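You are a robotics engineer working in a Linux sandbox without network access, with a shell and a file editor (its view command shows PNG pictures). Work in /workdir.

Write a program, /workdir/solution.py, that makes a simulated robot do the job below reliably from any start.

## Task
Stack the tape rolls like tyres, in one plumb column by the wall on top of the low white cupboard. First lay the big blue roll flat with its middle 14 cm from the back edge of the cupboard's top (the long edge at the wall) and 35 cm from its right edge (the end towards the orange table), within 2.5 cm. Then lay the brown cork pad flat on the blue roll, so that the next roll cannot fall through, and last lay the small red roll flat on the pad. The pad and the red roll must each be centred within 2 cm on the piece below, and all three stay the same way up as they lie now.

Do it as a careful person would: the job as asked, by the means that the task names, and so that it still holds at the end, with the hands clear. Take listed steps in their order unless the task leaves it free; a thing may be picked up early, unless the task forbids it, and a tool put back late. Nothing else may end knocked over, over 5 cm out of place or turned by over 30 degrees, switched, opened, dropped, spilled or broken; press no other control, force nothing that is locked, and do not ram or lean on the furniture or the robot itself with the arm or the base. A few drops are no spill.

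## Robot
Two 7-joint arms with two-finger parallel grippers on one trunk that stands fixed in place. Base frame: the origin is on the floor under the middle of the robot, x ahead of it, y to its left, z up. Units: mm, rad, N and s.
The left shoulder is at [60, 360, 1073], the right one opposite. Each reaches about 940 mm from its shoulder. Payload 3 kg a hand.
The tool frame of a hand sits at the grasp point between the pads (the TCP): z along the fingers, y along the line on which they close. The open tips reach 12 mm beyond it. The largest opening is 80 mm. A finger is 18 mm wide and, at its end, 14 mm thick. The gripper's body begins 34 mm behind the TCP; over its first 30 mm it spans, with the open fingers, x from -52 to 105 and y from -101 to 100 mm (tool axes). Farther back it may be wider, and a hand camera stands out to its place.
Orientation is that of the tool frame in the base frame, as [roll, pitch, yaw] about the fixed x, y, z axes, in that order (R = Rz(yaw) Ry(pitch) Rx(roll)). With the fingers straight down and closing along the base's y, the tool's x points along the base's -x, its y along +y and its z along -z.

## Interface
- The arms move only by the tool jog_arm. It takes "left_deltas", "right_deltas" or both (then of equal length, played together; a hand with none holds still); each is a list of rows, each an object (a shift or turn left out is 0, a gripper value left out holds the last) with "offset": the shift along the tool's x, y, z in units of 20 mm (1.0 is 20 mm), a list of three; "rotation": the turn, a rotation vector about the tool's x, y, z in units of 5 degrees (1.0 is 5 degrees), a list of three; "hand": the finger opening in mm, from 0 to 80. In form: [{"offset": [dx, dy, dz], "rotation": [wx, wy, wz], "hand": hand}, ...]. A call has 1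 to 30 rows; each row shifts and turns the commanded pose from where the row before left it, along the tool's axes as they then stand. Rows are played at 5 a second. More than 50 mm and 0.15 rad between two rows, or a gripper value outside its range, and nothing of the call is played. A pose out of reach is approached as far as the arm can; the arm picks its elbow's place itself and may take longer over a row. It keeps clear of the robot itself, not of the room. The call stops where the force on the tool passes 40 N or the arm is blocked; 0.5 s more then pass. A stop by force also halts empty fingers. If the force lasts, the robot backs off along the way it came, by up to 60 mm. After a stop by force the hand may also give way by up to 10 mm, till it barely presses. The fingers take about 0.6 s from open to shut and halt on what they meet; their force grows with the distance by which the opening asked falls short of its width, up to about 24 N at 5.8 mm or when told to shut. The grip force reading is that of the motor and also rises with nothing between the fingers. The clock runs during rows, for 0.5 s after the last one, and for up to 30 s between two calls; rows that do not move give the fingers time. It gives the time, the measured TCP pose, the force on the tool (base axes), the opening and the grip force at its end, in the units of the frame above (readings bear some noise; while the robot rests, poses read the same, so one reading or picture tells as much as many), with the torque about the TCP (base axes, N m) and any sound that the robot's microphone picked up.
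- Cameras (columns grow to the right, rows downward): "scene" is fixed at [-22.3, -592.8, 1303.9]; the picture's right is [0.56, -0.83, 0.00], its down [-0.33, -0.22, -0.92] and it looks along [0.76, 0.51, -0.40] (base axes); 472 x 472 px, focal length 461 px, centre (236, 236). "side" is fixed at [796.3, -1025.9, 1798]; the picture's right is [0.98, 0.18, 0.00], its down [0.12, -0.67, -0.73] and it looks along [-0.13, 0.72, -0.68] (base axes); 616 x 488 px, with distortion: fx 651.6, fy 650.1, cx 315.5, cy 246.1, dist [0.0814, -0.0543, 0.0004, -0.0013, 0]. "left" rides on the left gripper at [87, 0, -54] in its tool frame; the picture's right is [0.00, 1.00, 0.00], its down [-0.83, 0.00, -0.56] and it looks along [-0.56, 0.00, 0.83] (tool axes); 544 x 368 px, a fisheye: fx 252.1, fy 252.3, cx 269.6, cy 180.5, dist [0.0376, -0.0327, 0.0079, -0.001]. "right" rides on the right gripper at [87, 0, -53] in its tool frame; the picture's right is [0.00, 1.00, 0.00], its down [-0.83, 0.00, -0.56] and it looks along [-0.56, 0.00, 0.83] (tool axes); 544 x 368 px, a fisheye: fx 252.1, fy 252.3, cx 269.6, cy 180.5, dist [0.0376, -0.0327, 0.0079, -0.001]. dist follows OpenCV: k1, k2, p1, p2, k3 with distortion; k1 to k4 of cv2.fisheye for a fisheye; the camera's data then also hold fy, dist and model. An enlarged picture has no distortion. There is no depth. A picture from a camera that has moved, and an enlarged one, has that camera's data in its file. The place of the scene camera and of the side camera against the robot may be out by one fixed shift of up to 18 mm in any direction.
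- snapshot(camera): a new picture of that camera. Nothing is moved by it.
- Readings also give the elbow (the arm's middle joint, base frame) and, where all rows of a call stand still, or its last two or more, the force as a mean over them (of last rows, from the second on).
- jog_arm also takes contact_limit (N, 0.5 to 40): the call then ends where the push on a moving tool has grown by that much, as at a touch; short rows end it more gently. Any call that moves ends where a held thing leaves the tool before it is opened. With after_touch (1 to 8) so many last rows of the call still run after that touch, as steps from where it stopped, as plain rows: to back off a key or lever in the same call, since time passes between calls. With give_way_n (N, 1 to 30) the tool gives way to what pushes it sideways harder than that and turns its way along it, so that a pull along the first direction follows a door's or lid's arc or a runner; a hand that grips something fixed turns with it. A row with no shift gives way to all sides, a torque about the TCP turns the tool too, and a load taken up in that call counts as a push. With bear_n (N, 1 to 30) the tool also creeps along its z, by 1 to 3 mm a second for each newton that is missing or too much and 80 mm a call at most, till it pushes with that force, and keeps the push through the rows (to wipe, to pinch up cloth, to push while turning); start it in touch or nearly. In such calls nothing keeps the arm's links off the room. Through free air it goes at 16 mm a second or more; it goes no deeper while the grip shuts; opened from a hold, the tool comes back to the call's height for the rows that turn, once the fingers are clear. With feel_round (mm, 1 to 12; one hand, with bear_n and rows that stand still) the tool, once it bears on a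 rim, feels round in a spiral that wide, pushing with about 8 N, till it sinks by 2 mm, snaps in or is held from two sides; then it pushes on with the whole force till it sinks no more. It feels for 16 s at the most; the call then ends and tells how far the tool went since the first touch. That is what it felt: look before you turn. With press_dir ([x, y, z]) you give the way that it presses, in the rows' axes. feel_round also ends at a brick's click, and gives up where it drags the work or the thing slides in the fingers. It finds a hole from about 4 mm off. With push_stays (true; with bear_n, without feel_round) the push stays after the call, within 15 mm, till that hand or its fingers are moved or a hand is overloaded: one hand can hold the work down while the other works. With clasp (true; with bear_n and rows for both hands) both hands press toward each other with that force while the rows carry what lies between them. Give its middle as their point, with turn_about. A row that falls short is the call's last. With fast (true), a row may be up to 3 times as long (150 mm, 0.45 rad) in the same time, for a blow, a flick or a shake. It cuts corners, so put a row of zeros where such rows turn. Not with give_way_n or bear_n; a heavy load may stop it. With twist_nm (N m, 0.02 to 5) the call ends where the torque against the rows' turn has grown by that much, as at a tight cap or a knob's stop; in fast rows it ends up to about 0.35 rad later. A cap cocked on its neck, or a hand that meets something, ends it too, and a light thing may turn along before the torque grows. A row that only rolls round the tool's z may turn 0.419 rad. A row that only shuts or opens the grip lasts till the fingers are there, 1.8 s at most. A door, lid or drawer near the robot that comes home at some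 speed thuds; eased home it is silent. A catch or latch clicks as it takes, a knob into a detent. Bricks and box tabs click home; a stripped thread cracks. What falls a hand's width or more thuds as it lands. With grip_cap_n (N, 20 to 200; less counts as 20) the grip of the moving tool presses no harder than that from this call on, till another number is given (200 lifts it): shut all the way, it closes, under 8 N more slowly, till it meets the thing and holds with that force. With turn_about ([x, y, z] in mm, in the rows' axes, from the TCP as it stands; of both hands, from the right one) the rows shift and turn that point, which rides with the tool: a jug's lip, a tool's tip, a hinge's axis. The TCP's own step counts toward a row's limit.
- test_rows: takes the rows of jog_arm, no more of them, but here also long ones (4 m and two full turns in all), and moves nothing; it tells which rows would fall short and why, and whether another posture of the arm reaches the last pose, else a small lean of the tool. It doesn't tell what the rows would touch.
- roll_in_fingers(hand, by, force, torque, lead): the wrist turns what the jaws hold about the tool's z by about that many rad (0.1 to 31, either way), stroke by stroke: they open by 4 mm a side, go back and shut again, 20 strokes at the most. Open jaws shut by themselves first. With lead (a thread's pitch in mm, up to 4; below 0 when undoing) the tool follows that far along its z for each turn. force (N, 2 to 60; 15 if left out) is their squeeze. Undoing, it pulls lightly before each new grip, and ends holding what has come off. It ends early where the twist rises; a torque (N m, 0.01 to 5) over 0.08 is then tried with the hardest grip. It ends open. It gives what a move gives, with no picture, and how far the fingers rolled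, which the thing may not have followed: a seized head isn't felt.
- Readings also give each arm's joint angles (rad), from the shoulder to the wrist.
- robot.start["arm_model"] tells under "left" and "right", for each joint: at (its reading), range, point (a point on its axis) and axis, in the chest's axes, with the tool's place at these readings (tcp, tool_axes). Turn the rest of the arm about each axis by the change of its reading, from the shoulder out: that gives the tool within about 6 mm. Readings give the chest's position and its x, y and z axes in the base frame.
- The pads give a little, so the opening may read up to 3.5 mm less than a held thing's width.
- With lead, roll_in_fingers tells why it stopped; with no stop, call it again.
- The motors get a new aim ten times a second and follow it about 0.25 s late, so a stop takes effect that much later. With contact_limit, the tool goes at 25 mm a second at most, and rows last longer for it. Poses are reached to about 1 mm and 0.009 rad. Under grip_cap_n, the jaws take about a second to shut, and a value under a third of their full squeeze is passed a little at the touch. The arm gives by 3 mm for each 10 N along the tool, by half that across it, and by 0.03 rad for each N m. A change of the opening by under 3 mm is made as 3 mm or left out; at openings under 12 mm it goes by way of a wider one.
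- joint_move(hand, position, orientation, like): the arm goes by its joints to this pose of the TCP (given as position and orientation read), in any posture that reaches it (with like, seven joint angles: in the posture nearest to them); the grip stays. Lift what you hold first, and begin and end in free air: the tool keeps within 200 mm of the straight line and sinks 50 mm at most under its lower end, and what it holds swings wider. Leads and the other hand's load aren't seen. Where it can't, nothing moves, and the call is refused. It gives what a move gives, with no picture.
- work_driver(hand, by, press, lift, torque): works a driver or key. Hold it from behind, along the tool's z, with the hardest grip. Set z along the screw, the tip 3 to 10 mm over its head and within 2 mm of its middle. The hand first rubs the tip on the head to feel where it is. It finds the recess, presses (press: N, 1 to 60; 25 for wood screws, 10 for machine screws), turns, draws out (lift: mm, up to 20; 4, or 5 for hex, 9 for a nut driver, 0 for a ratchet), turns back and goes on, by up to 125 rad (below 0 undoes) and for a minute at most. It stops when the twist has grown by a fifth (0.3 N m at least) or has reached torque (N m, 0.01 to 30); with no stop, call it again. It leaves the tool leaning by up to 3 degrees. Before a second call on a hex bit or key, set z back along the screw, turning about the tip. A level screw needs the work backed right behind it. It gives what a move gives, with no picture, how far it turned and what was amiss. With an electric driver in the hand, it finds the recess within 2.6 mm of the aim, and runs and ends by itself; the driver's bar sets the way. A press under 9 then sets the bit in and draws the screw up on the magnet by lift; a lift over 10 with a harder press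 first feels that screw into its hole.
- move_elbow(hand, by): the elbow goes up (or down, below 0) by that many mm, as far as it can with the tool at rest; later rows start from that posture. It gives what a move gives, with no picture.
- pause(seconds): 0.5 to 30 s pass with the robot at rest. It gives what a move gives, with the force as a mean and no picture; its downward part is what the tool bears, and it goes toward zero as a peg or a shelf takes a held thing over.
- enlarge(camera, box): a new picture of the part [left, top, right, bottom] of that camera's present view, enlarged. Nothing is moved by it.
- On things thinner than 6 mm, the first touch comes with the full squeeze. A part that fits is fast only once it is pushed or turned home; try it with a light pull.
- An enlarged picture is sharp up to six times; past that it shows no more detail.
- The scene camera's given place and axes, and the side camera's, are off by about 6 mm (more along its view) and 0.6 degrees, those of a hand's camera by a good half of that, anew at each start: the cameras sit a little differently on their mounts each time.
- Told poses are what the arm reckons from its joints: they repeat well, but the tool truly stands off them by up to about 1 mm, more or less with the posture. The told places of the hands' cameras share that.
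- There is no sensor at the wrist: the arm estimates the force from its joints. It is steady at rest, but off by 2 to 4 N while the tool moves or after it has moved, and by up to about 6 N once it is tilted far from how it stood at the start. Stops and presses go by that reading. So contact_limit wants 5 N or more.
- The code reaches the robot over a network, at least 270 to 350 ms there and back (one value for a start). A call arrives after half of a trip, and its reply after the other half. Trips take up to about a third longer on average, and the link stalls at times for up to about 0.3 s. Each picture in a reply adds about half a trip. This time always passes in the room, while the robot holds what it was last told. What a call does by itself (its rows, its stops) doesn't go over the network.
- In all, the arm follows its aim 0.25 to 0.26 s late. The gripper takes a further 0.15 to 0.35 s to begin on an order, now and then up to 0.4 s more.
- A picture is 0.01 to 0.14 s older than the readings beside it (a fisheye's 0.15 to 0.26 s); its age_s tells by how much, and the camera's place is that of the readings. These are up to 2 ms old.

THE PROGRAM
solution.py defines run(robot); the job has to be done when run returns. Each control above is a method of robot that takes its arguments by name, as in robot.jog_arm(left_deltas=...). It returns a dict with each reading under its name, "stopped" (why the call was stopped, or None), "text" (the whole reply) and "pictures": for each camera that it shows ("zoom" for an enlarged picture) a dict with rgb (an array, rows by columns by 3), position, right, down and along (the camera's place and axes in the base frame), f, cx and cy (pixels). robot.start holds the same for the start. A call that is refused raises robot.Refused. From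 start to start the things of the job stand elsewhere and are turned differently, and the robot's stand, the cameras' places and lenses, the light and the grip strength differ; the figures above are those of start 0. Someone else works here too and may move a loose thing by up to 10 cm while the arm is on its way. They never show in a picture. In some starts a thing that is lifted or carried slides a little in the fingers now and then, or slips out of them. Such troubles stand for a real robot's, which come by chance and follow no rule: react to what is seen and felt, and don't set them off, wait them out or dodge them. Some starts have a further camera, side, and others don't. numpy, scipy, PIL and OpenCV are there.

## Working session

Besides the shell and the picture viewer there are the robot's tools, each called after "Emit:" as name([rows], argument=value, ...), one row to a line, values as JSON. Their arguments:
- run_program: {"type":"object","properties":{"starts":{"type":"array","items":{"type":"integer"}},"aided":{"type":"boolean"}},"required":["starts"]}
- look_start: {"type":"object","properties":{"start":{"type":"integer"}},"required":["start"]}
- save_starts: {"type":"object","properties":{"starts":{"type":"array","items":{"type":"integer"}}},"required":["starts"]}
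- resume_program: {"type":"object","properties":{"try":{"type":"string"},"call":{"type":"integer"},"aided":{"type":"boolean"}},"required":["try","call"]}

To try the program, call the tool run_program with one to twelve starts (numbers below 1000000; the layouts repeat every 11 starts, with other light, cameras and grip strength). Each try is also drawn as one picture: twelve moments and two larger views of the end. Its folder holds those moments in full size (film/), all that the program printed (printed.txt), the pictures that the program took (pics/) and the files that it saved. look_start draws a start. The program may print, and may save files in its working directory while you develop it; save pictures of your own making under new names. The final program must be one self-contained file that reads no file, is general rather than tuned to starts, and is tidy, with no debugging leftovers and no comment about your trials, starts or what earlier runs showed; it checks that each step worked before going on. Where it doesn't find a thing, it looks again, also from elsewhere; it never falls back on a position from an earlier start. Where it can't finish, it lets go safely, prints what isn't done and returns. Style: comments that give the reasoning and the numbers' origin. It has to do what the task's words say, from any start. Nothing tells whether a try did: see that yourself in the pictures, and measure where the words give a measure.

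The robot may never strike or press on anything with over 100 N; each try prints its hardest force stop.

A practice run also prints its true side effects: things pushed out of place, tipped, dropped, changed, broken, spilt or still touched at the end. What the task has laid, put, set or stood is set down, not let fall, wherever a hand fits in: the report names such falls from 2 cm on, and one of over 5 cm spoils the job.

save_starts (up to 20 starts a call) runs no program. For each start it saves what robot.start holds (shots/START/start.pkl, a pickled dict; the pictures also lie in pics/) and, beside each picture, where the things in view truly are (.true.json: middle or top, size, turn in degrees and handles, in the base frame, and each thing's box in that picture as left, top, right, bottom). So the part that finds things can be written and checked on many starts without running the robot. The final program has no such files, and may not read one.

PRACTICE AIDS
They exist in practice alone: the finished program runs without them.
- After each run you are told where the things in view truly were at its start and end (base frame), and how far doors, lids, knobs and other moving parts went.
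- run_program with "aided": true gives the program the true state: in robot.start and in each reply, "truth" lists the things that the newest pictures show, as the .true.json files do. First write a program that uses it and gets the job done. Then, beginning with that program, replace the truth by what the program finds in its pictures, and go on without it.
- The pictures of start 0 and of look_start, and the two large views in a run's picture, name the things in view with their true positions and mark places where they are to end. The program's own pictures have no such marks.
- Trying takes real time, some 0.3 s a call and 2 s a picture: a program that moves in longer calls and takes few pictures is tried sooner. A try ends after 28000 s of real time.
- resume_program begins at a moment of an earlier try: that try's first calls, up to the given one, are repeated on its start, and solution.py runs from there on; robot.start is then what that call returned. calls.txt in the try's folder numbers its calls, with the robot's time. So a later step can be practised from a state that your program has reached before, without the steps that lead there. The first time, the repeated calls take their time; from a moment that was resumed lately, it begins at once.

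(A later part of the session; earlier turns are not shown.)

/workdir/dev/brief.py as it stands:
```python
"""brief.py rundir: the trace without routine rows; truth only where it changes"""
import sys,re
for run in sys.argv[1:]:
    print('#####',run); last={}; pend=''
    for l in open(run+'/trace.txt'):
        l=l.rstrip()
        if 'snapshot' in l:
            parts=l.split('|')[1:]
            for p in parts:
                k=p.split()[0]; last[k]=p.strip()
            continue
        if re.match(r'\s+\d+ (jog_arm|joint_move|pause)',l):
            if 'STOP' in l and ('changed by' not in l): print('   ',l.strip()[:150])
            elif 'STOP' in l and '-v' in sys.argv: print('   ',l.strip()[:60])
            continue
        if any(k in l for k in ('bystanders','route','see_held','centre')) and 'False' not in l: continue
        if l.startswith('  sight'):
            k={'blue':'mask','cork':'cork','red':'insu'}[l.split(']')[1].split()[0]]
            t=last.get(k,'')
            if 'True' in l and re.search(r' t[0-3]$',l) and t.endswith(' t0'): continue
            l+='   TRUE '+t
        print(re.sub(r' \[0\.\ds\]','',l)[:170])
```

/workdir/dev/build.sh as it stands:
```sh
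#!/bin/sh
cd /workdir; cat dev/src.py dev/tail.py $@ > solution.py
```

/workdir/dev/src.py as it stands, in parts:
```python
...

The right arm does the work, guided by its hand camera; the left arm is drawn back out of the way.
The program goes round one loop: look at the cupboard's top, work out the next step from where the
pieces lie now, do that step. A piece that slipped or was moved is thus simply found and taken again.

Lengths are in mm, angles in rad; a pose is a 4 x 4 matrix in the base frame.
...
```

Emit:
run_program(starts=[2001,2002,2003,2004,2005,2006,2007,2008,2009,2010,2011,2012])

```text
start 2001: the program ran to its end; ended at 144 s after 80 calls; force stops 0; side effects: none; picture: runs/024_start2001/film.png
truly, at the start (base frame, mm): masking tape middle [444.0, -246.0, 812.0], turned -20.0 degrees; cupboard top top [448.0, -60.0, 800.0], turned -90.0 degrees; cork pad middle [322.0, -240.0, 809.0], turned 95.0 degrees; insulating tape middle [372.0, -107.0, 809.0], turned -17.0 degrees; top left parts cabinet drawer middle [551.0, -644.0, 1008.0], slid to 0.0 (shut 0.0, open 125.0); second left parts cabinet drawer middle [551.0, -644.0, 935.0], slid to 0.0 (shut 0.0, open 125.0); rubber stamp middle [548.0, -380.0, 839.0], turned -90.0 degrees; third left parts cabinet drawer middle [551.0, -644.0, 862.0], slid to 0.0 (shut 0.0, open 125.0); top second parts cabinet drawer middle [551.0, -741.0, 1008.0], slid to 0.0 (shut 0.0, open 125.0); second second parts cabinet drawer middle [551.0, -741.0, 935.0], slid to 0.0 (shut 0.0, open 125.0); bottom left parts cabinet drawer middle [551.0, -644.0, 789.0], slid to 0.0 (shut 0.0, open 125.0); third second parts cabinet drawer middle [551.0, -741.0, 862.0], slid to 0.0 (shut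 0.0, open 125.0); square plywood template middle [375.0, 111.0, 802.0], turned -97.0 degrees; blue paper square middle [360.0, -690.0, 760.0], its own corners [[283.0, -598.0, 760.0], [268.0, -767.0, 761.0], [437.0, -782.0, 761.0], [452.0, -613.0, 760.0]], 100% lying open; bottom second parts cabinet drawer middle [551.0, -741.0, 789.0], slid to 0.0 (shut 0.0, open 125.0); top third parts cabinet drawer middle [551.0, -838.0, 1008.0], slid to 0.0 (shut 0.0, open 125.0)
truly, at the end (base frame, mm): masking tape middle [508.0, -109.0, 812.0], turned -19.0 degrees; cupboard top top [448.0, -60.0, 800.0], turned -90.0 degrees; cork pad middle [508.0, -109.0, 834.0], turned 94.0 degrees; insulating tape middle [509.0, -109.0, 852.0], turned -17.0 degrees; rubber stamp middle [548.0, -380.0, 839.0], turned -90.0 degrees; top left parts cabinet drawer middle [551.0, -644.0, 1008.0], slid to 0.0 (shut 0.0, open 125.0); second left parts cabinet drawer middle [551.0, -644.0, 935.0], slid to 0.0 (shut 0.0, open 125.0)
truly, parts that move: top left parts cabinet drawer slides from 0 (shut) to 125 (open) mm: 0 at the start, 0 to 0 on the way, 0 at the end; second left parts cabinet drawer slides from 0 (shut) to 125 (open) mm: 0 at the start, 0 to 0 on the way, 0 at the end; third left parts cabinet drawer slides from 0 (shut) to 125 (open) mm: 0 at the start, 0 to 0 on the way, 0 at the end; top second parts cabinet drawer slides from 0 (shut) to 125 (open) mm: 0 at the start, 0 to 0 on the way, 0 at the end; second second parts cabinet drawer slides from 0 (shut) to 125 (open) mm: 0 at the start, 0 to 0 on the way, 0 at the end; bottom left parts cabinet drawer slides from 0 (shut) to 125 (open) mm: 0 at the start, 0 to 0 on the way, 0 at the end; third second parts cabinet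 drawer slides from 0 (shut) to 125 (open) mm: 0 at the start, 0 to 0 on the way, 0 at the end; bottom second parts cabinet drawer slides from 0 (shut) to 125 (open) mm: 0 at the start, 0 to 0 on the way, 0 at the end
Done: the blue roll, the cork pad and the red roll stand in one column.
steps: ['blue', 'cork', 'red']

start 2002: the program ran to its end; ended at 199 s after 112 calls; force stops 0; side effects: none; picture: runs/024_start2002/film.png
truly, at the start (base frame, mm): masking tape middle [651.0, -256.0, 812.0], turned 92.0 degrees; cupboard top top [748.0, -60.0, 800.0], turned -90.0 degrees; cork pad middle [679.0, -129.0, 809.0], turned 161.0 degrees; insulating tape middle [634.0, 15.0, 809.0], turned -59.0 degrees; square plywood template middle [675.0, 164.0, 802.0], turned -97.0 degrees
truly, at the end (base frame, mm): masking tape middle [808.0, -104.0, 812.0], turned 90.0 degrees; cupboard top top [748.0, -60.0, 800.0], turned -90.0 degrees; cork pad middle [808.0, -104.0, 834.0], turned 161.0 degrees; insulating tape middle [807.0, -104.0, 852.0], turned -63.0 degrees; rubber stamp middle [848.0, -380.0, 839.0], turned -90.0 degrees; top left parts cabinet drawer middle [851.0, -644.0, 1008.0], slid to 0.0 (shut 0.0, open 125.0); second left parts cabinet drawer middle [851.0, -644.0, 935.0], slid to 0.0 (shut 0.0, open 125.0)
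truly, parts that move: top left parts cabinet drawer slides from 0 (shut) to 125 (open) mm: 0 at the start, 0 to 0 on the way, 0 at the end; second left parts cabinet drawer slides from 0 (shut) to 125 (open) mm: 0 at the start, 0 to 0 on the way, 0 at the end; third left parts cabinet drawer slides from 0 (shut) to 125 (open) mm: 0 at the start, 0 to 0 on the way, 0 at the end; bottom left parts cabinet drawer slides from 0 (shut) to 125 (open) mm: 0 at the start, 0 to 0 on the way, 0 at the end; right cupboard door turns from 0 (shut) to 108 (open) degrees: 0 at the start, 0 to 0 on the way, 0 at the end; left cupboard door turns from 0 (shut) to 108 (open) degrees: 0 at the start, 0 to 0 on the way, 0 at the end
Done: the blue roll, the cork pad and the red roll stand in one column.
steps: ['blue', 'blue', 'cork', 'red', 'red']

start 2003: the program ran to its end; ended at 177 s after 97 calls; force stops 0; side effects: none; picture: runs/024_start2003/film.png
truly, at the start (base frame, mm): masking tape middle [334.0, -367.0, 812.0], turned -16.0 degrees; cupboard top top [448.0, -60.0, 800.0], turned -90.0 degrees; cork pad middle [352.0, -86.0, 809.0], turned 95.0 degrees; insulating tape middle [449.0, -238.0, 809.0], turned 153.0 degrees; top left parts cabinet drawer middle [551.0, -644.0, 1008.0], slid to 0.0 (shut 0.0, open 125.0); second left parts cabinet drawer middle [551.0, -644.0, 935.0], slid to 0.0 (shut 0.0, open 125.0); square plywood template middle [375.0, 84.0, 802.0], turned -97.0 degrees; top second parts cabinet drawer middle [551.0, -741.0, 1008.0], slid to 0.0 (shut 0.0, open 125.0); rubber stamp middle [548.0, -380.0, 839.0], turned -90.0 degrees; third left parts cabinet drawer middle [551.0, -644.0, 862.0], slid to 0.0 (shut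 0.0, open 125.0); second second parts cabinet drawer middle [551.0, -741.0, 935.0], slid to 0.0 (shut 0.0, open 125.0); bottom left parts cabinet drawer middle [551.0, -644.0, 789.0], slid to 0.0 (shut 0.0, open 125.0); third second parts cabinet drawer middle [551.0, -741.0, 862.0], slid to 0.0 (shut 0.0, open 125.0); top third parts cabinet drawer middle [551.0, -838.0, 1008.0], slid to 0.0 (shut 0.0, open 125.0); second third parts cabinet drawer middle [551.0, -838.0, 935.0], slid to 0.0 (shut 0.0, open 125.0); bottom second parts cabinet drawer middle [551.0, -741.0, 789.0], slid to 0.0 (shut 0.0, open 125.0)
truly, at the end (base frame, mm): masking tape middle [508.0, -110.0, 812.0], turned -39.0 degrees; cupboard top top [448.0, -60.0, 800.0], turned -90.0 degrees; cork pad middle [509.0, -110.0, 834.0], turned 95.0 degrees; insulating tape middle [509.0, -109.0, 852.0], turned 153.0 degrees; rubber stamp middle [548.0, -380.0, 839.0], turned -90.0 degrees; top left parts cabinet drawer middle [551.0, -644.0, 1008.0], slid to 0.0 (shut 0.0, open 125.0); second left parts cabinet drawer middle [551.0, -644.0, 935.0], slid to 0.0 (shut 0.0, open 125.0)
truly, parts that move: top left parts cabinet drawer slides from 0 (shut) to 125 (open) mm: 0 at the start, 0 to 0 on the way, 0 at the end; second left parts cabinet drawer slides from 0 (shut) to 125 (open) mm: 0 at the start, 0 to 0 on the way, 0 at the end; top second parts cabinet drawer slides from 0 (shut) to 125 (open) mm: 0 at the start, 0 to 0 on the way, 0 at the end; third left parts cabinet drawer slides from 0 (shut) to 125 (open) mm: 0 at the start, 0 to 0 on the way, 0 at the end; second second parts cabinet drawer slides from 0 (shut) to 125 (open) mm: 0 at the start, 0 to 0 on the way, 0 at the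 end; bottom left parts cabinet drawer slides from 0 (shut) to 125 (open) mm: 0 at the start, 0 to 0 on the way, 0 at the end; third second parts cabinet drawer slides from 0 (shut) to 125 (open) mm: 0 at the start, 0 to 0 on the way, 0 at the end; top third parts cabinet drawer slides from 0 (shut) to 125 (open) mm: 0 at the start, 0 to 0 on the way, 0 at the end
Done: the blue roll, the cork pad and the red roll stand in one column.
steps: ['blue', 'cork', 'cork', 'red']

start 2004: the program ran to its end; ended at 142 s after 83 calls; force stops 0; side effects: none; picture: runs/024_start2004/film.png
truly, at the start (base frame, mm): masking tape middle [516.0, -364.0, 812.0], turned 176.0 degrees; cupboard top top [648.0, -60.0, 800.0], turned -90.0 degrees; cork pad middle [582.0, -68.0, 809.0], turned 178.0 degrees; insulating tape middle [664.0, -261.0, 809.0], turned -3.0 degrees; square plywood template middle [575.0, 96.0, 802.0], turned -97.0 degrees; rubber stamp middle [748.0, -380.0, 839.0], turned -90.0 degrees; top left parts cabinet drawer middle [751.0, -644.0, 1008.0], slid to 0.0 (shut 0.0, open 125.0); second left parts cabinet drawer middle [751.0, -644.0, 935.0], slid to 0.0 (shut 0.0, open 125.0); blue paper square middle [560.0, -690.0, 760.0], its own corners [[483.0, -598.0, 760.0], [468.0, -767.0, 761.0], [637.0, -782.0, 761.0], [652.0, -613.0, 760.0]], 100% lying open; third left parts cabinet drawer middle [751.0, -644.0, 862.0], slid to 0.0 (shut 0.0, open 125.0); chequered paper square middle [355.0, -695.0, 760.0], its own corners [[264.0, -616.0, 761.0], [276.0, -786.0, 760.0], [446.0, -774.0, 760.0], [434.0, -604.0, 760.0]], 100% lying open
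truly, at the end (base frame, mm): masking tape middle [707.0, -110.0, 812.0], turned 175.0 degrees; cupboard top top [648.0, -60.0, 800.0], turned -90.0 degrees; cork pad middle [707.0, -110.0, 834.0], turned 178.0 degrees; insulating tape middle [707.0, -111.0, 852.0], turned -3.0 degrees; rubber stamp middle [748.0, -380.0, 839.0], turned -90.0 degrees; top left parts cabinet drawer middle [751.0, -644.0, 1008.0], slid to 0.0 (shut 0.0, open 125.0); second left parts cabinet drawer middle [751.0, -644.0, 935.0], slid to 0.0 (shut 0.0, open 125.0)
truly, parts that move: top left parts cabinet drawer slides from 0 (shut) to 125 (open) mm: 0 at the start, 0 to 0 on the way, 0 at the end; second left parts cabinet drawer slides from 0 (shut) to 125 (open) mm: 0 at the start, 0 to 0 on the way, 0 at the end; third left parts cabinet drawer slides from 0 (shut) to 125 (open) mm: 0 at the start, 0 to 0 on the way, 0 at the end; bottom left parts cabinet drawer slides from 0 (shut) to 125 (open) mm: 0 at the start, 0 to 0 on the way, 0 at the end; third second parts cabinet drawer slides from 0 (shut) to 125 (open) mm: 0 at the start, 0 to 0 on the way, 0 at the end; bottom second parts cabinet drawer slides from 0 (shut) to 125 (open) mm: 0 at the start, 0 to 0 on the way, 0 at the end; second second parts cabinet drawer slides from 0 (shut) to 125 (open) mm: 0 at the start, 0 to 0 on the way, 0 at the end; top second parts cabinet drawer slides from 0 (shut) to 125 (open) mm: 0 at the start, 0 to 0 on the way, 0 at the end
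Done: the blue roll, the cork pad and the red roll stand in one column.
steps: ['blue', 'cork', 'red']

start 2005: the program ran to its end; ended at 142 s after 80 calls; force stops 0; side effects: none; picture: runs/024_start2005/film.png
truly, at the start (base frame, mm): masking tape middle [368.0, -418.0, 812.0], turned -90.0 degrees; cupboard top top [448.0, -60.0, 800.0], turned -90.0 degrees; cork pad middle [415.0, -289.0, 809.0], turned 24.0 degrees; insulating tape middle [330.0, -171.0, 809.0], turned 127.0 degrees; top left parts cabinet drawer middle [551.0, -645.0, 1008.0], slid to 0.0 (shut 0.0, open 125.0); second left parts cabinet drawer middle [551.0, -645.0, 935.0], slid to 0.0 (shut 0.0, open 125.0); square plywood template middle [375.0, 57.0, 802.0], turned -97.0 degrees; top second parts cabinet drawer middle [551.0, -742.0, 1008.0], slid to 0.0 (shut 0.0, open 125.0); third left parts cabinet drawer middle [551.0, -645.0, 862.0], slid to 0.0 (shut 0.0, open 125.0); second second parts cabinet drawer middle [551.0, -742.0, 935.0], slid to 0.0 (shut 0.0, open 125.0); rubber stamp middle [548.0, -380.0, 839.0], turned -90.0 degrees; third second parts cabinet drawer middle [551.0, -742.0, 862.0], slid to 0.0 (shut 0.0, open 125.0); top third parts cabinet drawer middle [551.0, -839.0, 1008.0], slid to 0.0 (shut 0.0, open 125.0); bottom left parts cabinet drawer middle [551.0, -645.0, 789.0], slid to 0.0 (shut 0.0, open 125.0); blue paper square middle [360.0, -690.0, 760.0], its own corners [[283.0, -598.0, 760.0], [268.0, -767.0, 761.0], [437.0, -782.0, 761.0], [452.0, -613.0, 760.0]], 100% lying open; second third parts cabinet drawer middle [551.0, -839.0, 935.0], slid to 0.0 (shut 0.0, open 125.0)
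truly, at the end (base frame, mm): masking tape middle [506.0, -107.0, 812.0], turned -113.0 degrees; cupboard top top [448.0, -60.0, 800.0], turned -90.0 degrees; cork pad middle [506.0, -107.0, 834.0], turned 24.0 degrees; insulating tape middle [507.0, -107.0, 852.0], turned 127.0 degrees; rubber stamp middle [548.0, -380.0, 839.0], turned -90.0 degrees; top left parts cabinet drawer middle [551.0, -645.0, 1008.0], slid to 0.0 (shut 0.0, open 125.0); second left parts cabinet drawer middle [551.0, -645.0, 935.0], slid to 0.0 (shut 0.0, open 125.0)
truly, parts that move: top left parts cabinet drawer slides from 0 (shut) to 125 (open) mm: 0 at the start, 0 to 0 on the way, 0 at the end; second left parts cabinet drawer slides from 0 (shut) to 125 (open) mm: 0 at the start, 0 to 0 on the way, 0 at the end; top second parts cabinet drawer slides from 0 (shut) to 125 (open) mm: 0 at the start, 0 to 0 on the way, 0 at the end; third left parts cabinet drawer slides from 0 (shut) to 125 (open) mm: 0 at the start, 0 to 0 on the way, 0 at the end; second second parts cabinet drawer slides from 0 (shut) to 125 (open) mm: 0 at the start, 0 to 0 on the way, 0 at the end; third second parts cabinet drawer slides from 0 (shut) to 125 (open) mm: 0 at the start, 0 to 0 on the way, 0 at the end; top third parts cabinet drawer slides from 0 (shut) to 125 (open) mm: 0 at the start, 0 to 0 on the way, 0 at the end; bottom left parts cabinet drawer slides from 0 (shut) to 125 (open) mm: 0 at the start, 0 to 0 on the way, 0 at the end
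Done: the blue roll, the cork pad and the red roll stand in one column.
steps: ['blue', 'cork', 'red']

start 2006: the program ran to its end; ended at 145 s after 80 calls; force stops 0; side effects: none; picture: runs/024_start2006/film.png
truly, at the start (base frame, mm): masking tape middle [375.0, -392.0, 812.0], turned -4.0 degrees; cupboard top top [448.0, -110.0, 800.0], turned -90.0 degrees; cork pad middle [389.0, -257.0, 809.0], turned -77.0 degrees; insulating tape middle [362.0, -94.0, 809.0], turned -54.0 degrees; top left parts cabinet drawer middle [551.0, -695.0, 1008.0], slid to 0.0 (shut 0.0, open 125.0); second left parts cabinet drawer middle [551.0, -695.0, 935.0], slid to 0.0 (shut 0.0, open 125.0); rubber stamp middle [548.0, -430.0, 839.0], turned -90.0 degrees; third left parts cabinet drawer middle [551.0, -695.0, 862.0], slid to 0.0 (shut 0.0, open 125.0); top second parts cabinet drawer middle [551.0, -792.0, 1008.0], slid to 0.0 (shut 0.0, open 125.0); second second parts cabinet drawer middle [551.0, -792.0, 935.0], slid to 0.0 (shut 0.0, open 125.0); bottom left parts cabinet drawer middle [551.0, -695.0, 789.0], slid to 0.0 (shut 0.0, open 125.0); square plywood template middle [375.0, 72.0, 802.0], turned -97.0 degrees; third second parts cabinet drawer middle [551.0, -792.0, 862.0], slid to 0.0 (shut 0.0, open 125.0); blue paper square middle [360.0, -740.0, 760.0], its own corners [[283.0, -648.0, 760.0], [268.0, -817.0, 761.0], [437.0, -832.0, 761.0], [452.0, -663.0, 760.0]], 100% lying open; bottom second parts cabinet drawer middle [551.0, -792.0, 789.0], slid to 0.0 (shut 0.0, open 125.0); top third parts cabinet drawer middle [551.0, -889.0, 1008.0], slid to 0.0 (shut 0.0, open 125.0)
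truly, at the end (base frame, mm): masking tape middle [506.0, -166.0, 812.0], turned -9.0 degrees; cupboard top top [448.0, -110.0, 800.0], turned -90.0 degrees; cork pad middle [506.0, -167.0, 834.0], turned -99.0 degrees; insulating tape middle [507.0, -167.0, 852.0], turned -55.0 degrees; rubber stamp middle [548.0, -430.0, 839.0], turned -90.0 degrees; top left parts cabinet drawer middle [551.0, -695.0, 1008.0], slid to 0.0 (shut 0.0, open 125.0); second left parts cabinet drawer middle [551.0, -695.0, 935.0], slid to 0.0 (shut 0.0, open 125.0)
truly, parts that move: top left parts cabinet drawer slides from 0 (shut) to 125 (open) mm: 0 at the start, 0 to 0 on the way, 0 at the end; second left parts cabinet drawer slides from 0 (shut) to 125 (open) mm: 0 at the start, 0 to 0 on the way, 0 at the end; third left parts cabinet drawer slides from 0 (shut) to 125 (open) mm: 0 at the start, 0 to 0 on the way, 0 at the end; top second parts cabinet drawer slides from 0 (shut) to 125 (open) mm: 0 at the start, 0 to 0 on the way, 0 at the end; second second parts cabinet drawer slides from 0 (shut) to 125 (open) mm: 0 at the start, 0 to 0 on the way, 0 at the end; bottom left parts cabinet drawer slides from 0 (shut) to 125 (open) mm: 0 at the start, 0 to 0 on the way, 0 at the end; third second parts cabinet drawer slides from 0 (shut) to 125 (open) mm: 0 at the start, 0 to 0 on the way, 0 at the end; bottom second parts cabinet drawer slides from 0 (shut) to 125 (open) mm: 0 at the start, 0 to 0 on the way, 0 at the end
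Done: the blue roll, the cork pad and the red roll stand in one column.
steps: ['blue', 'cork', 'red']

start 2007: the program ran to its end; ended at 138 s after 84 calls; force stops 0; side effects: none; picture: runs/024_start2007/film.png
truly, at the start (base frame, mm): masking tape middle [514.0, -139.0, 812.0], turned 1.0 degrees; cupboard top top [448.0, -60.0, 800.0], turned -90.0 degrees; cork pad middle [345.0, -64.0, 809.0], turned -114.0 degrees; insulating tape middle [450.0, 71.0, 809.0], turned 97.0 degrees; rubber stamp middle [548.0, -380.0, 839.0], turned -90.0 degrees; square plywood template middle [343.0, 235.0, 802.0], turned -97.0 degrees; top left parts cabinet drawer middle [551.0, -645.0, 1008.0], slid to 0.0 (shut 0.0, open 125.0); second left parts cabinet drawer middle [551.0, -645.0, 935.0], slid to 0.0 (shut 0.0, open 125.0); third left parts cabinet drawer middle [551.0, -645.0, 862.0], slid to 0.0 (shut 0.0, open 125.0)
truly, at the end (base frame, mm): masking tape middle [510.0, -109.0, 812.0], turned 0.0 degrees; cupboard top top [448.0, -60.0, 800.0], turned -90.0 degrees; cork pad middle [510.0, -109.0, 834.0], turned -137.0 degrees; insulating tape middle [511.0, -108.0, 852.0], turned 97.0 degrees; rubber stamp middle [548.0, -380.0, 839.0], turned -90.0 degrees; top left parts cabinet drawer middle [551.0, -645.0, 1008.0], slid to 0.0 (shut 0.0, open 125.0); second left parts cabinet drawer middle [551.0, -645.0, 935.0], slid to 0.0 (shut 0.0, open 125.0)
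truly, parts that move: top left parts cabinet drawer slides from 0 (shut) to 125 (open) mm: 0 at the start, 0 to 0 on the way, 0 at the end; second left parts cabinet drawer slides from 0 (shut) to 125 (open) mm: 0 at the start, 0 to 0 on the way, 0 at the end; third left parts cabinet drawer slides from 0 (shut) to 125 (open) mm: 0 at the start, 0 to 0 on the way, 0 at the end; bottom left parts cabinet drawer slides from 0 (shut) to 125 (open) mm: 0 at the start, 0 to 0 on the way, 0 at the end; right cupboard door turns from 0 (shut) to 108 (open) degrees: 0 at the start, 0 to 0 on the way, 0 at the end; left cupboard door turns from 0 (shut) to 108 (open) degrees: 0 at the start, 0 to 0 on the way, 0 at the end
Done: the blue roll, the cork pad and the red roll stand in one column.
steps: ['blue', 'cork', 'red']

start 2008: the program ran to its end; ended at 150 s after 83 calls; force stops 0; side effects: none; picture: runs/024_start2008/film.png
truly, at the start (base frame, mm): masking tape middle [400.0, -342.0, 812.0], turned 90.0 degrees; cupboard top top [498.0, -60.0, 800.0], turned -90.0 degrees; cork pad middle [436.0, -167.0, 809.0], turned 118.0 degrees; insulating tape middle [360.0, -55.0, 809.0], turned -72.0 degrees; rubber stamp middle [598.0, -380.0, 839.0], turned -90.0 degrees; square plywood template middle [425.0, 174.0, 802.0], turned -97.0 degrees; top left parts cabinet drawer middle [601.0, -644.0, 1008.0], slid to 0.0 (shut 0.0, open 125.0); second left parts cabinet drawer middle [601.0, -644.0, 935.0], slid to 0.0 (shut 0.0, open 125.0); third left parts cabinet drawer middle [601.0, -644.0, 862.0], slid to 0.0 (shut 0.0, open 125.0); bottom left parts cabinet drawer middle [601.0, -644.0, 789.0], slid to 0.0 (shut 0.0, open 125.0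)
truly, at the end (base frame, mm): masking tape middle [551.0, -109.0, 812.0], turned 89.0 degrees; cupboard top top [498.0, -60.0, 800.0], turned -90.0 degrees; cork pad middle [551.0, -109.0, 834.0], turned 140.0 degrees; insulating tape middle [551.0, -109.0, 852.0], turned -73.0 degrees; rubber stamp middle [598.0, -380.0, 839.0], turned -90.0 degrees; top left parts cabinet drawer middle [601.0, -644.0, 1008.0], slid to 0.0 (shut 0.0, open 125.0); second left parts cabinet drawer middle [601.0, -644.0, 935.0], slid to 0.0 (shut 0.0, open 125.0)
truly, parts that move: top left parts cabinet drawer slides from 0 (shut) to 125 (open) mm: 0 at the start, 0 to 0 on the way, 0 at the end; second left parts cabinet drawer slides from 0 (shut) to 125 (open) mm: 0 at the start, 0 to 0 on the way, 0 at the end; third left parts cabinet drawer slides from 0 (shut) to 125 (open) mm: 0 at the start, 0 to 0 on the way, 0 at the end; bottom left parts cabinet drawer slides from 0 (shut) to 125 (open) mm: 0 at the start, 0 to 0 on the way, 0 at the end; third second parts cabinet drawer slides from 0 (shut) to 125 (open) mm: 0 at the start, 0 to 0 on the way, 0 at the end; bottom second parts cabinet drawer slides from 0 (shut) to 125 (open) mm: 0 at the start, 0 to 0 on the way, 0 at the end; second second parts cabinet drawer slides from 0 (shut) to 125 (open) mm: 0 at the start, 0 to 0 on the way, 0 at the end; top second parts cabinet drawer slides from 0 (shut) to 125 (open) mm: 0 at the start, 0 to 0 on the way, 0 at the end
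Done: the blue roll, the cork pad and the red roll stand in one column.
steps: ['blue', 'cork', 'red']

start 2009: the program ran to its end; ended at 140 s after 78 calls; force stops 0; side effects: none; picture: runs/024_start2009/film.png
truly, at the start (base frame, mm): masking tape middle [477.0, -228.0, 812.0], turned -8.0 degrees; cupboard top top [448.0, -110.0, 800.0], turned -90.0 degrees; cork pad middle [370.0, -54.0, 809.0], turned 92.0 degrees; insulating tape middle [357.0, 44.0, 809.0], turned -21.0 degrees; rubber stamp middle [548.0, -430.0, 839.0], turned -90.0 degrees; top left parts cabinet drawer middle [551.0, -695.0, 1008.0], slid to 0.0 (shut 0.0, open 125.0); second left parts cabinet drawer middle [551.0, -695.0, 935.0], slid to 0.0 (shut 0.0, open 125.0); third left parts cabinet drawer middle [551.0, -695.0, 862.0], slid to 0.0 (shut 0.0, open 125.0); square plywood template middle [342.0, 185.0, 802.0], turned -97.0 degrees; bottom left parts cabinet drawer middle [551.0, -695.0, 789.0], slid to 0.0 (shut 0.0, open 125.0); top second parts cabinet drawer middle [551.0, -792.0, 1008.0], slid to 0.0 (shut 0.0, open 125.0); second second parts cabinet drawer middle [551.0, -792.0, 935.0], slid to 0.0 (shut 0.0, open 125.0); third second parts cabinet drawer middle [551.0, -792.0, 862.0], slid to 0.0 (shut 0.0, open 125.0); bottom second parts cabinet drawer middle [551.0, -792.0, 789.0], slid to 0.0 (shut 0.0, open 125.0); blue paper square middle [360.0, -740.0, 760.0], its own corners [[283.0, -648.0, 760.0], [268.0, -817.0, 761.0], [437.0, -832.0, 761.0], [452.0, -663.0, 760.0]], 100% lying open
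truly, at the end (base frame, mm): masking tape middle [508.0, -160.0, 812.0], turned -6.0 degrees; cupboard top top [448.0, -110.0, 800.0], turned -90.0 degrees; cork pad middle [508.0, -159.0, 834.0], turned 92.0 degrees; insulating tape middle [509.0, -159.0, 852.0], turned -44.0 degrees; rubber stamp middle [548.0, -430.0, 839.0], turned -90.0 degrees; top left parts cabinet drawer middle [551.0, -695.0, 1008.0], slid to 0.0 (shut 0.0, open 125.0); second left parts cabinet drawer middle [551.0, -695.0, 935.0], slid to 0.0 (shut 0.0, open 125.0)
truly, parts that move: top left parts cabinet drawer slides from 0 (shut) to 125 (open) mm: 0 at the start, 0 to 0 on the way, 0 at the end; second left parts cabinet drawer slides from 0 (shut) to 125 (open) mm: 0 at the start, 0 to 0 on the way, 0 at the end; third left parts cabinet drawer slides from 0 (shut) to 125 (open) mm: 0 at the start, 0 to 0 on the way, 0 at the end; bottom left parts cabinet drawer slides from 0 (shut) to 125 (open) mm: 0 at the start, 0 to 0 on the way, 0 at the end; top second parts cabinet drawer slides from 0 (shut) to 125 (open) mm: 0 at the start, 0 to 0 on the way, 0 at the end; second second parts cabinet drawer slides from 0 (shut) to 125 (open) mm: 0 at the start, 0 to 0 on the way, 0 at the end; third second parts cabinet drawer slides from 0 (shut) to 125 (open) mm: 0 at the start, 0 to 0 on the way, 0 at the end; bottom second parts cabinet drawer slides from 0 (shut) to 125 (open) mm: 0 at the start, 0 to 0 on the way, 0 at the end
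Done: the blue roll, the cork pad and the red roll stand in one column.
steps: ['blue', 'cork', 'red']

start 2010: the program ran to its end; ended at 142 s after 80 calls; force stops 0; side effects: none; picture: runs/024_start2010/film.png
truly, at the start (base frame, mm): masking tape middle [346.0, -351.0, 812.0], turned -88.0 degrees; cupboard top top [448.0, -60.0, 800.0], turned -90.0 degrees; cork pad middle [519.0, -239.0, 809.0], turned -76.0 degrees; insulating tape middle [328.0, -148.0, 809.0], turned -131.0 degrees; top left parts cabinet drawer middle [551.0, -644.0, 1008.0], slid to 0.0 (shut 0.0, open 125.0); second left parts cabinet drawer middle [551.0, -644.0, 935.0], slid to 0.0 (shut 0.0, open 125.0); top second parts cabinet drawer middle [551.0, -741.0, 1008.0], slid to 0.0 (shut 0.0, open 125.0); third left parts cabinet drawer middle [551.0, -644.0, 862.0], slid to 0.0 (shut 0.0, open 125.0); second second parts cabinet drawer middle [551.0, -741.0, 935.0], slid to 0.0 (shut 0.0, open 125.0); rubber stamp middle [548.0, -380.0, 839.0], turned -90.0 degrees; third second parts cabinet drawer middle [551.0, -741.0, 862.0], slid to 0.0 (shut 0.0, open 125.0); square plywood template middle [375.0, 130.0, 802.0], turned -97.0 degrees; bottom left parts cabinet drawer middle [551.0, -644.0, 789.0], slid to 0.0 (shut 0.0, open 125.0); top third parts cabinet drawer middle [551.0, -838.0, 1008.0], slid to 0.0 (shut 0.0, open 125.0); second third parts cabinet drawer middle [551.0, -838.0, 935.0], slid to 0.0 (shut 0.0, open 125.0); bottom second parts cabinet drawer middle [551.0, -741.0, 789.0], slid to 0.0 (shut 0.0, open 125.0)
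truly, at the end (base frame, mm): masking tape middle [506.0, -111.0, 812.0], turned -64.0 degrees; cupboard top top [448.0, -60.0, 800.0], turned -90.0 degrees; cork pad middle [507.0, -111.0, 834.0], turned -30.0 degrees; insulating tape middle [507.0, -112.0, 852.0], turned -131.0 degrees; rubber stamp middle [548.0, -380.0, 839.0], turned -90.0 degrees; top left parts cabinet drawer middle [551.0, -644.0, 1008.0], slid to 0.0 (shut 0.0, open 125.0); second left parts cabinet drawer middle [551.0, -644.0, 935.0], slid to 0.0 (shut 0.0, open 125.0)
truly, parts that move: top left parts cabinet drawer slides from 0 (shut) to 125 (open) mm: 0 at the start, 0 to 0 on the way, 0 at the end; second left parts cabinet drawer slides from 0 (shut) to 125 (open) mm: 0 at the start, 0 to 0 on the way, 0 at the end; top second parts cabinet drawer slides from 0 (shut) to 125 (open) mm: 0 at the start, 0 to 0 on the way, 0 at the end; third left parts cabinet drawer slides from 0 (shut) to 125 (open) mm: 0 at the start, 0 to 0 on the way, 0 at the end; second second parts cabinet drawer slides from 0 (shut) to 125 (open) mm: 0 at the start, 0 to 0 on the way, 0 at the end; third second parts cabinet drawer slides from 0 (shut) to 125 (open) mm: 0 at the start, 0 to 0 on the way, 0 at the end; bottom left parts cabinet drawer slides from 0 (shut) to 125 (open) mm: 0 at the start, 0 to 0 on the way, 0 at the end; top third parts cabinet drawer slides from 0 (shut) to 125 (open) mm: 0 at the start, 0 to 0 on the way, 0 at the end
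Done: the blue roll, the cork pad and the red roll stand in one column.
steps: ['blue', 'cork', 'red']

start 2011: the program ran to its end; ended at 180 s after 103 calls; force stops 0; side effects: none; picture: runs/024_start2011/film.png
truly, at the start (base frame, mm): masking tape middle [483.0, -464.0, 812.0], turned 89.0 degrees; cupboard top top [498.0, -110.0, 800.0], turned -90.0 degrees; cork pad middle [422.0, -317.0, 809.0], turned -108.0 degrees; insulating tape middle [408.0, -114.0, 809.0], turned -170.0 degrees; square plywood template middle [425.0, 23.0, 802.0], turned -97.0 degrees; top left parts cabinet drawer middle [601.0, -694.0, 1008.0], slid to 0.0 (shut 0.0, open 125.0); rubber stamp middle [598.0, -430.0, 839.0], turned -90.0 degrees; second left parts cabinet drawer middle [601.0, -694.0, 935.0], slid to 0.0 (shut 0.0, open 125.0); third left parts cabinet drawer middle [601.0, -694.0, 862.0], slid to 0.0 (shut 0.0, open 125.0); blue paper square middle [410.0, -740.0, 760.0], its own corners [[333.0, -648.0, 760.0], [318.0, -817.0, 761.0], [487.0, -832.0, 761.0], [502.0, -663.0, 760.0]], 100% lying open; top second parts cabinet drawer middle [601.0, -792.0, 1008.0], slid to 0.0 (shut 0.0, open 125.0); bottom left parts cabinet drawer middle [601.0, -694.0, 789.0], slid to 0.0 (shut 0.0, open 125.0); second second parts cabinet drawer middle [601.0, -792.0, 935.0], slid to 0.0 (shut 0.0, open 125.0); third second parts cabinet drawer middle [601.0, -792.0, 862.0], slid to 0.0 (shut 0.0, open 125.0); chequered paper square middle [205.0, -745.0, 760.0], its own corners [[114.0, -666.0, 761.0], [126.0, -836.0, 760.0], [296.0, -824.0, 760.0], [284.0, -654.0, 760.0]], 100% lying open; bottom second parts cabinet drawer middle [601.0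, -792.0, 789.0], slid to 0.0 (shut 0.0, open 125.0)
truly, at the end (base frame, mm): masking tape middle [561.0, -162.0, 812.0], turned 75.0 degrees; cupboard top top [498.0, -110.0, 800.0], turned -90.0 degrees; cork pad middle [560.0, -163.0, 834.0], turned -108.0 degrees; insulating tape middle [561.0, -162.0, 852.0], turned 168.0 degrees; rubber stamp middle [598.0, -430.0, 839.0], turned -90.0 degrees; top left parts cabinet drawer middle [601.0, -694.0, 1008.0], slid to 0.0 (shut 0.0, open 125.0); second left parts cabinet drawer middle [601.0, -694.0, 935.0], slid to 0.0 (shut 0.0, open 125.0)
truly, parts that move: top left parts cabinet drawer slides from 0 (shut) to 125 (open) mm: 0 at the start, 0 to 0 on the way, 0 at the end; second left parts cabinet drawer slides from 0 (shut) to 125 (open) mm: 0 at the start, 0 to 0 on the way, 0 at the end; third left parts cabinet drawer slides from 0 (shut) to 125 (open) mm: 0 at the start, 0 to 0 on the way, 0 at the end; top second parts cabinet drawer slides from 0 (shut) to 125 (open) mm: 0 at the start, 0 to 0 on the way, 0 at the end; bottom left parts cabinet drawer slides from 0 (shut) to 125 (open) mm: 0 at the start, 0 to 0 on the way, 0 at the end; second second parts cabinet drawer slides from 0 (shut) to 125 (open) mm: 0 at the start, 0 to 0 on the way, 0 at the end; third second parts cabinet drawer slides from 0 (shut) to 125 (open) mm: 0 at the start, 0 to 0 on the way, 0 at the end; bottom second parts cabinet drawer slides from 0 (shut) to 125 (open) mm: 0 at the start, 0 to 0 on the way, 0 at the end
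Done: the blue roll, the cork pad and the red roll stand in one column.
steps: ['blue', 'cork', 'cork', 'red']

start 2012: the program ran to its end; ended at 149 s after 83 calls; force stops 0; side effects: none; picture: runs/024_start2012/film.png
truly, at the start (base frame, mm): masking tape middle [444.0, -246.0, 812.0], turned -20.0 degrees; cupboard top top [448.0, -60.0, 800.0], turned -90.0 degrees; cork pad middle [322.0, -240.0, 809.0], turned 95.0 degrees; insulating tape middle [372.0, -107.0, 809.0], turned -17.0 degrees; top left parts cabinet drawer middle [551.0, -644.0, 1008.0], slid to 0.0 (shut 0.0, open 125.0); second left parts cabinet drawer middle [551.0, -644.0, 935.0], slid to 0.0 (shut 0.0, open 125.0); square plywood template middle [375.0, 111.0, 802.0], turned -97.0 degrees; top second parts cabinet drawer middle [551.0, -741.0, 1008.0], slid to 0.0 (shut 0.0, open 125.0); third left parts cabinet drawer middle [551.0, -644.0, 862.0], slid to 0.0 (shut 0.0, open 125.0); rubber stamp middle [548.0, -380.0, 839.0], turned -90.0 degrees; second second parts cabinet drawer middle [551.0, -741.0, 935.0], slid to 0.0 (shut 0.0, open 125.0); bottom left parts cabinet drawer middle [551.0, -644.0, 789.0], slid to 0.0 (shut 0.0, open 125.0); third second parts cabinet drawer middle [551.0, -741.0, 862.0], slid to 0.0 (shut 0.0, open 125.0); blue paper square middle [360.0, -690.0, 760.0], its own corners [[283.0, -598.0, 760.0], [268.0, -767.0, 761.0], [437.0, -782.0, 761.0], [452.0, -613.0, 760.0]], 100% lying open; top third parts cabinet drawer middle [551.0, -838.0, 1008.0], slid to 0.0 (shut 0.0, open 125.0); second third parts cabinet drawer middle [551.0, -838.0, 935.0], slid to 0.0 (shut 0.0, open 125.0)
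truly, at the end (base frame, mm): masking tape middle [508.0, -107.0, 812.0], turned -21.0 degrees; cupboard top top [448.0, -60.0, 800.0], turned -90.0 degrees; cork pad middle [508.0, -108.0, 834.0], turned 95.0 degrees; insulating tape middle [508.0, -108.0, 852.0], turned -17.0 degrees; rubber stamp middle [548.0, -380.0, 839.0], turned -90.0 degrees; top left parts cabinet drawer middle [551.0, -644.0, 1008.0], slid to 0.0 (shut 0.0, open 125.0); second left parts cabinet drawer middle [551.0, -644.0, 935.0], slid to 0.0 (shut 0.0, open 125.0)
truly, parts that move: top left parts cabinet drawer slides from 0 (shut) to 125 (open) mm: 0 at the start, 0 to 0 on the way, 0 at the end; second left parts cabinet drawer slides from 0 (shut) to 125 (open) mm: 0 at the start, 0 to 0 on the way, 0 at the end; top second parts cabinet drawer slides from 0 (shut) to 125 (open) mm: 0 at the start, 0 to 0 on the way, 0 at the end; third left parts cabinet drawer slides from 0 (shut) to 125 (open) mm: 0 at the start, 0 to 0 on the way, 0 at the end; second second parts cabinet drawer slides from 0 (shut) to 125 (open) mm: 0 at the start, 0 to 0 on the way, 0 at the end; bottom left parts cabinet drawer slides from 0 (shut) to 125 (open) mm: 0 at the start, 0 to 0 on the way, 0 at the end; third second parts cabinet drawer slides from 0 (shut) to 125 (open) mm: 0 at the start, 0 to 0 on the way, 0 at the end; top third parts cabinet drawer slides from 0 (shut) to 125 (open) mm: 0 at the start, 0 to 0 on the way, 0 at the end
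Done: the blue roll, the cork pad and the red roll stand in one column.
steps: ['blue', 'cork', 'red']
```

```bash
cd /workdir; python3 dev/brief.py runs/024_start2002 runs/024_start2003 runs/024_start2011 | grep -v -E "sight .* True .* t0 +TRUE|plan_lift" | cut -c1-170; grep -l "held thing left" runs/024_*/trace.txt
```

```text
##### runs/024_start2002
  find_top [2.6s] [ 949.1 -454.1  800.8] h0 t0 398.0 800.0 goal [ 806.7 -105.1  813.3]
  next_step ===== blue roll -> [ 806.7 -105.1  813.3]
    22 jog_arm 22 t 37.3 [663.9, -305.9, 837.6] F [1.2, 1.3, -0.7] w 0.0 q3 -0.017 STOP stopped in row 4 (right hand): the held thing left the tool; the c
  next_step ===== blue roll -> [ 806.7 -105.1  813.3]
  next_step ===== cork pad -> [ 805.5 -102.6  834.8]
  next_step ===== red roll -> [ 806.4 -102.1  853.3]
    82 jog_arm 9 t 146.4 [654.1, -41.8, 839.9] F [1.1, 1.1, -2.2] w 49.3 q3 0.218 STOP stopped in row 7 (right hand): the held thing left the tool; the co
  next_step ===== red roll -> [ 806.1 -101.8  853.3]
##### runs/024_start2003
  find_top [2.0s] [ 647.3 -459.7  798.6] h0 t0 422.0 800.0 goal [ 507.3 -109.7  811.1]
  next_step ===== blue roll -> [ 507.3 -109.7  811.1]
  next_step ===== cork pad -> [ 507.1 -110.5  832.6]
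    45 jog_arm 3 t 82.7 [363.0, -87.3, 835.8] F [-1.8, 0.0, -0.5] w 48.8 q3 0.093 STOP stopped in row 3 (right hand): the held thing left the tool; the co
  next_step ===== cork pad -> [ 507.  -110.3  832.6]
  next_step ===== red roll -> [ 507.6 -109.9  851.1]
##### runs/024_start2011
  find_top [2.8s] [ 700.9 -512.8  799. ] h0 t0 400.0 802.0 goal [ 560.9 -162.8  811.5]
  next_step ===== blue roll -> [ 560.9 -162.8  811.5]
  next_step ===== cork pad -> [ 560.1 -164.   833. ]
    48 jog_arm 5 t 82.5 [449.2, -285.5, 836.2] F [-0.1, -0.4, 0.7] w 19.4 q3 -0.141 STOP stopped in row 5 (right hand): the held thing left the tool; the 
  next_step ===== cork pad -> [ 560.2 -163.6  833. ]
  next_step ===== red roll -> [ 560.6 -163.6  851.5]
runs/024_start2002/trace.txt
runs/024_start2003/trace.txt
runs/024_start2011/trace.txt
```

```bash
cd /workdir; python3 - <<'E'
s=open('dev/src.py').read()
old='''The right arm does the work, guided by its hand camera; the left arm is drawn back out of the way.
The program goes round one loop: look at the cupboard's top, work out the next step from where the
pieces lie now, do that step. A piece that slipped or was moved is thus simply found and taken again.
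'''
new='''The right arm does the work, guided by its hand camera. The left arm is drawn back out of the way, and
only lends its camera where the right one's pictures are overexposed.
The program goes round one loop: look at the cupboard's top, work out the next step from where the
pieces lie now, do that step. A piece that slipped or was moved is thus simply found and taken again.
'''
assert old in s
open('dev/src.py','w').write(s.replace(old,new))
E
cp dev/src.py solution.py; python3 -m py_compile solution.py && echo compiled; awk 'length>120' solution.py | wc -l; grep -c -E "pickle|truth|_LOG|open\(" solution.py; diff dev/src_v3.py solution.py; md5sum solution.py
```

```text
compiled
0
0
3c3,4
< The right arm does the work, guided by its hand camera; the left arm is drawn back out of the way.
---
> The right arm does the work, guided by its hand camera. The left arm is drawn back out of the way, and
> only lends its camera where the right one's pictures are overexposed.
198,200d198
< 
<     def crown(self, where):
<         return apply(where, self.corners)[:, 2].max()
d3fd3e2b3602b0ede161af7cc5a0ddad  solution.py
```

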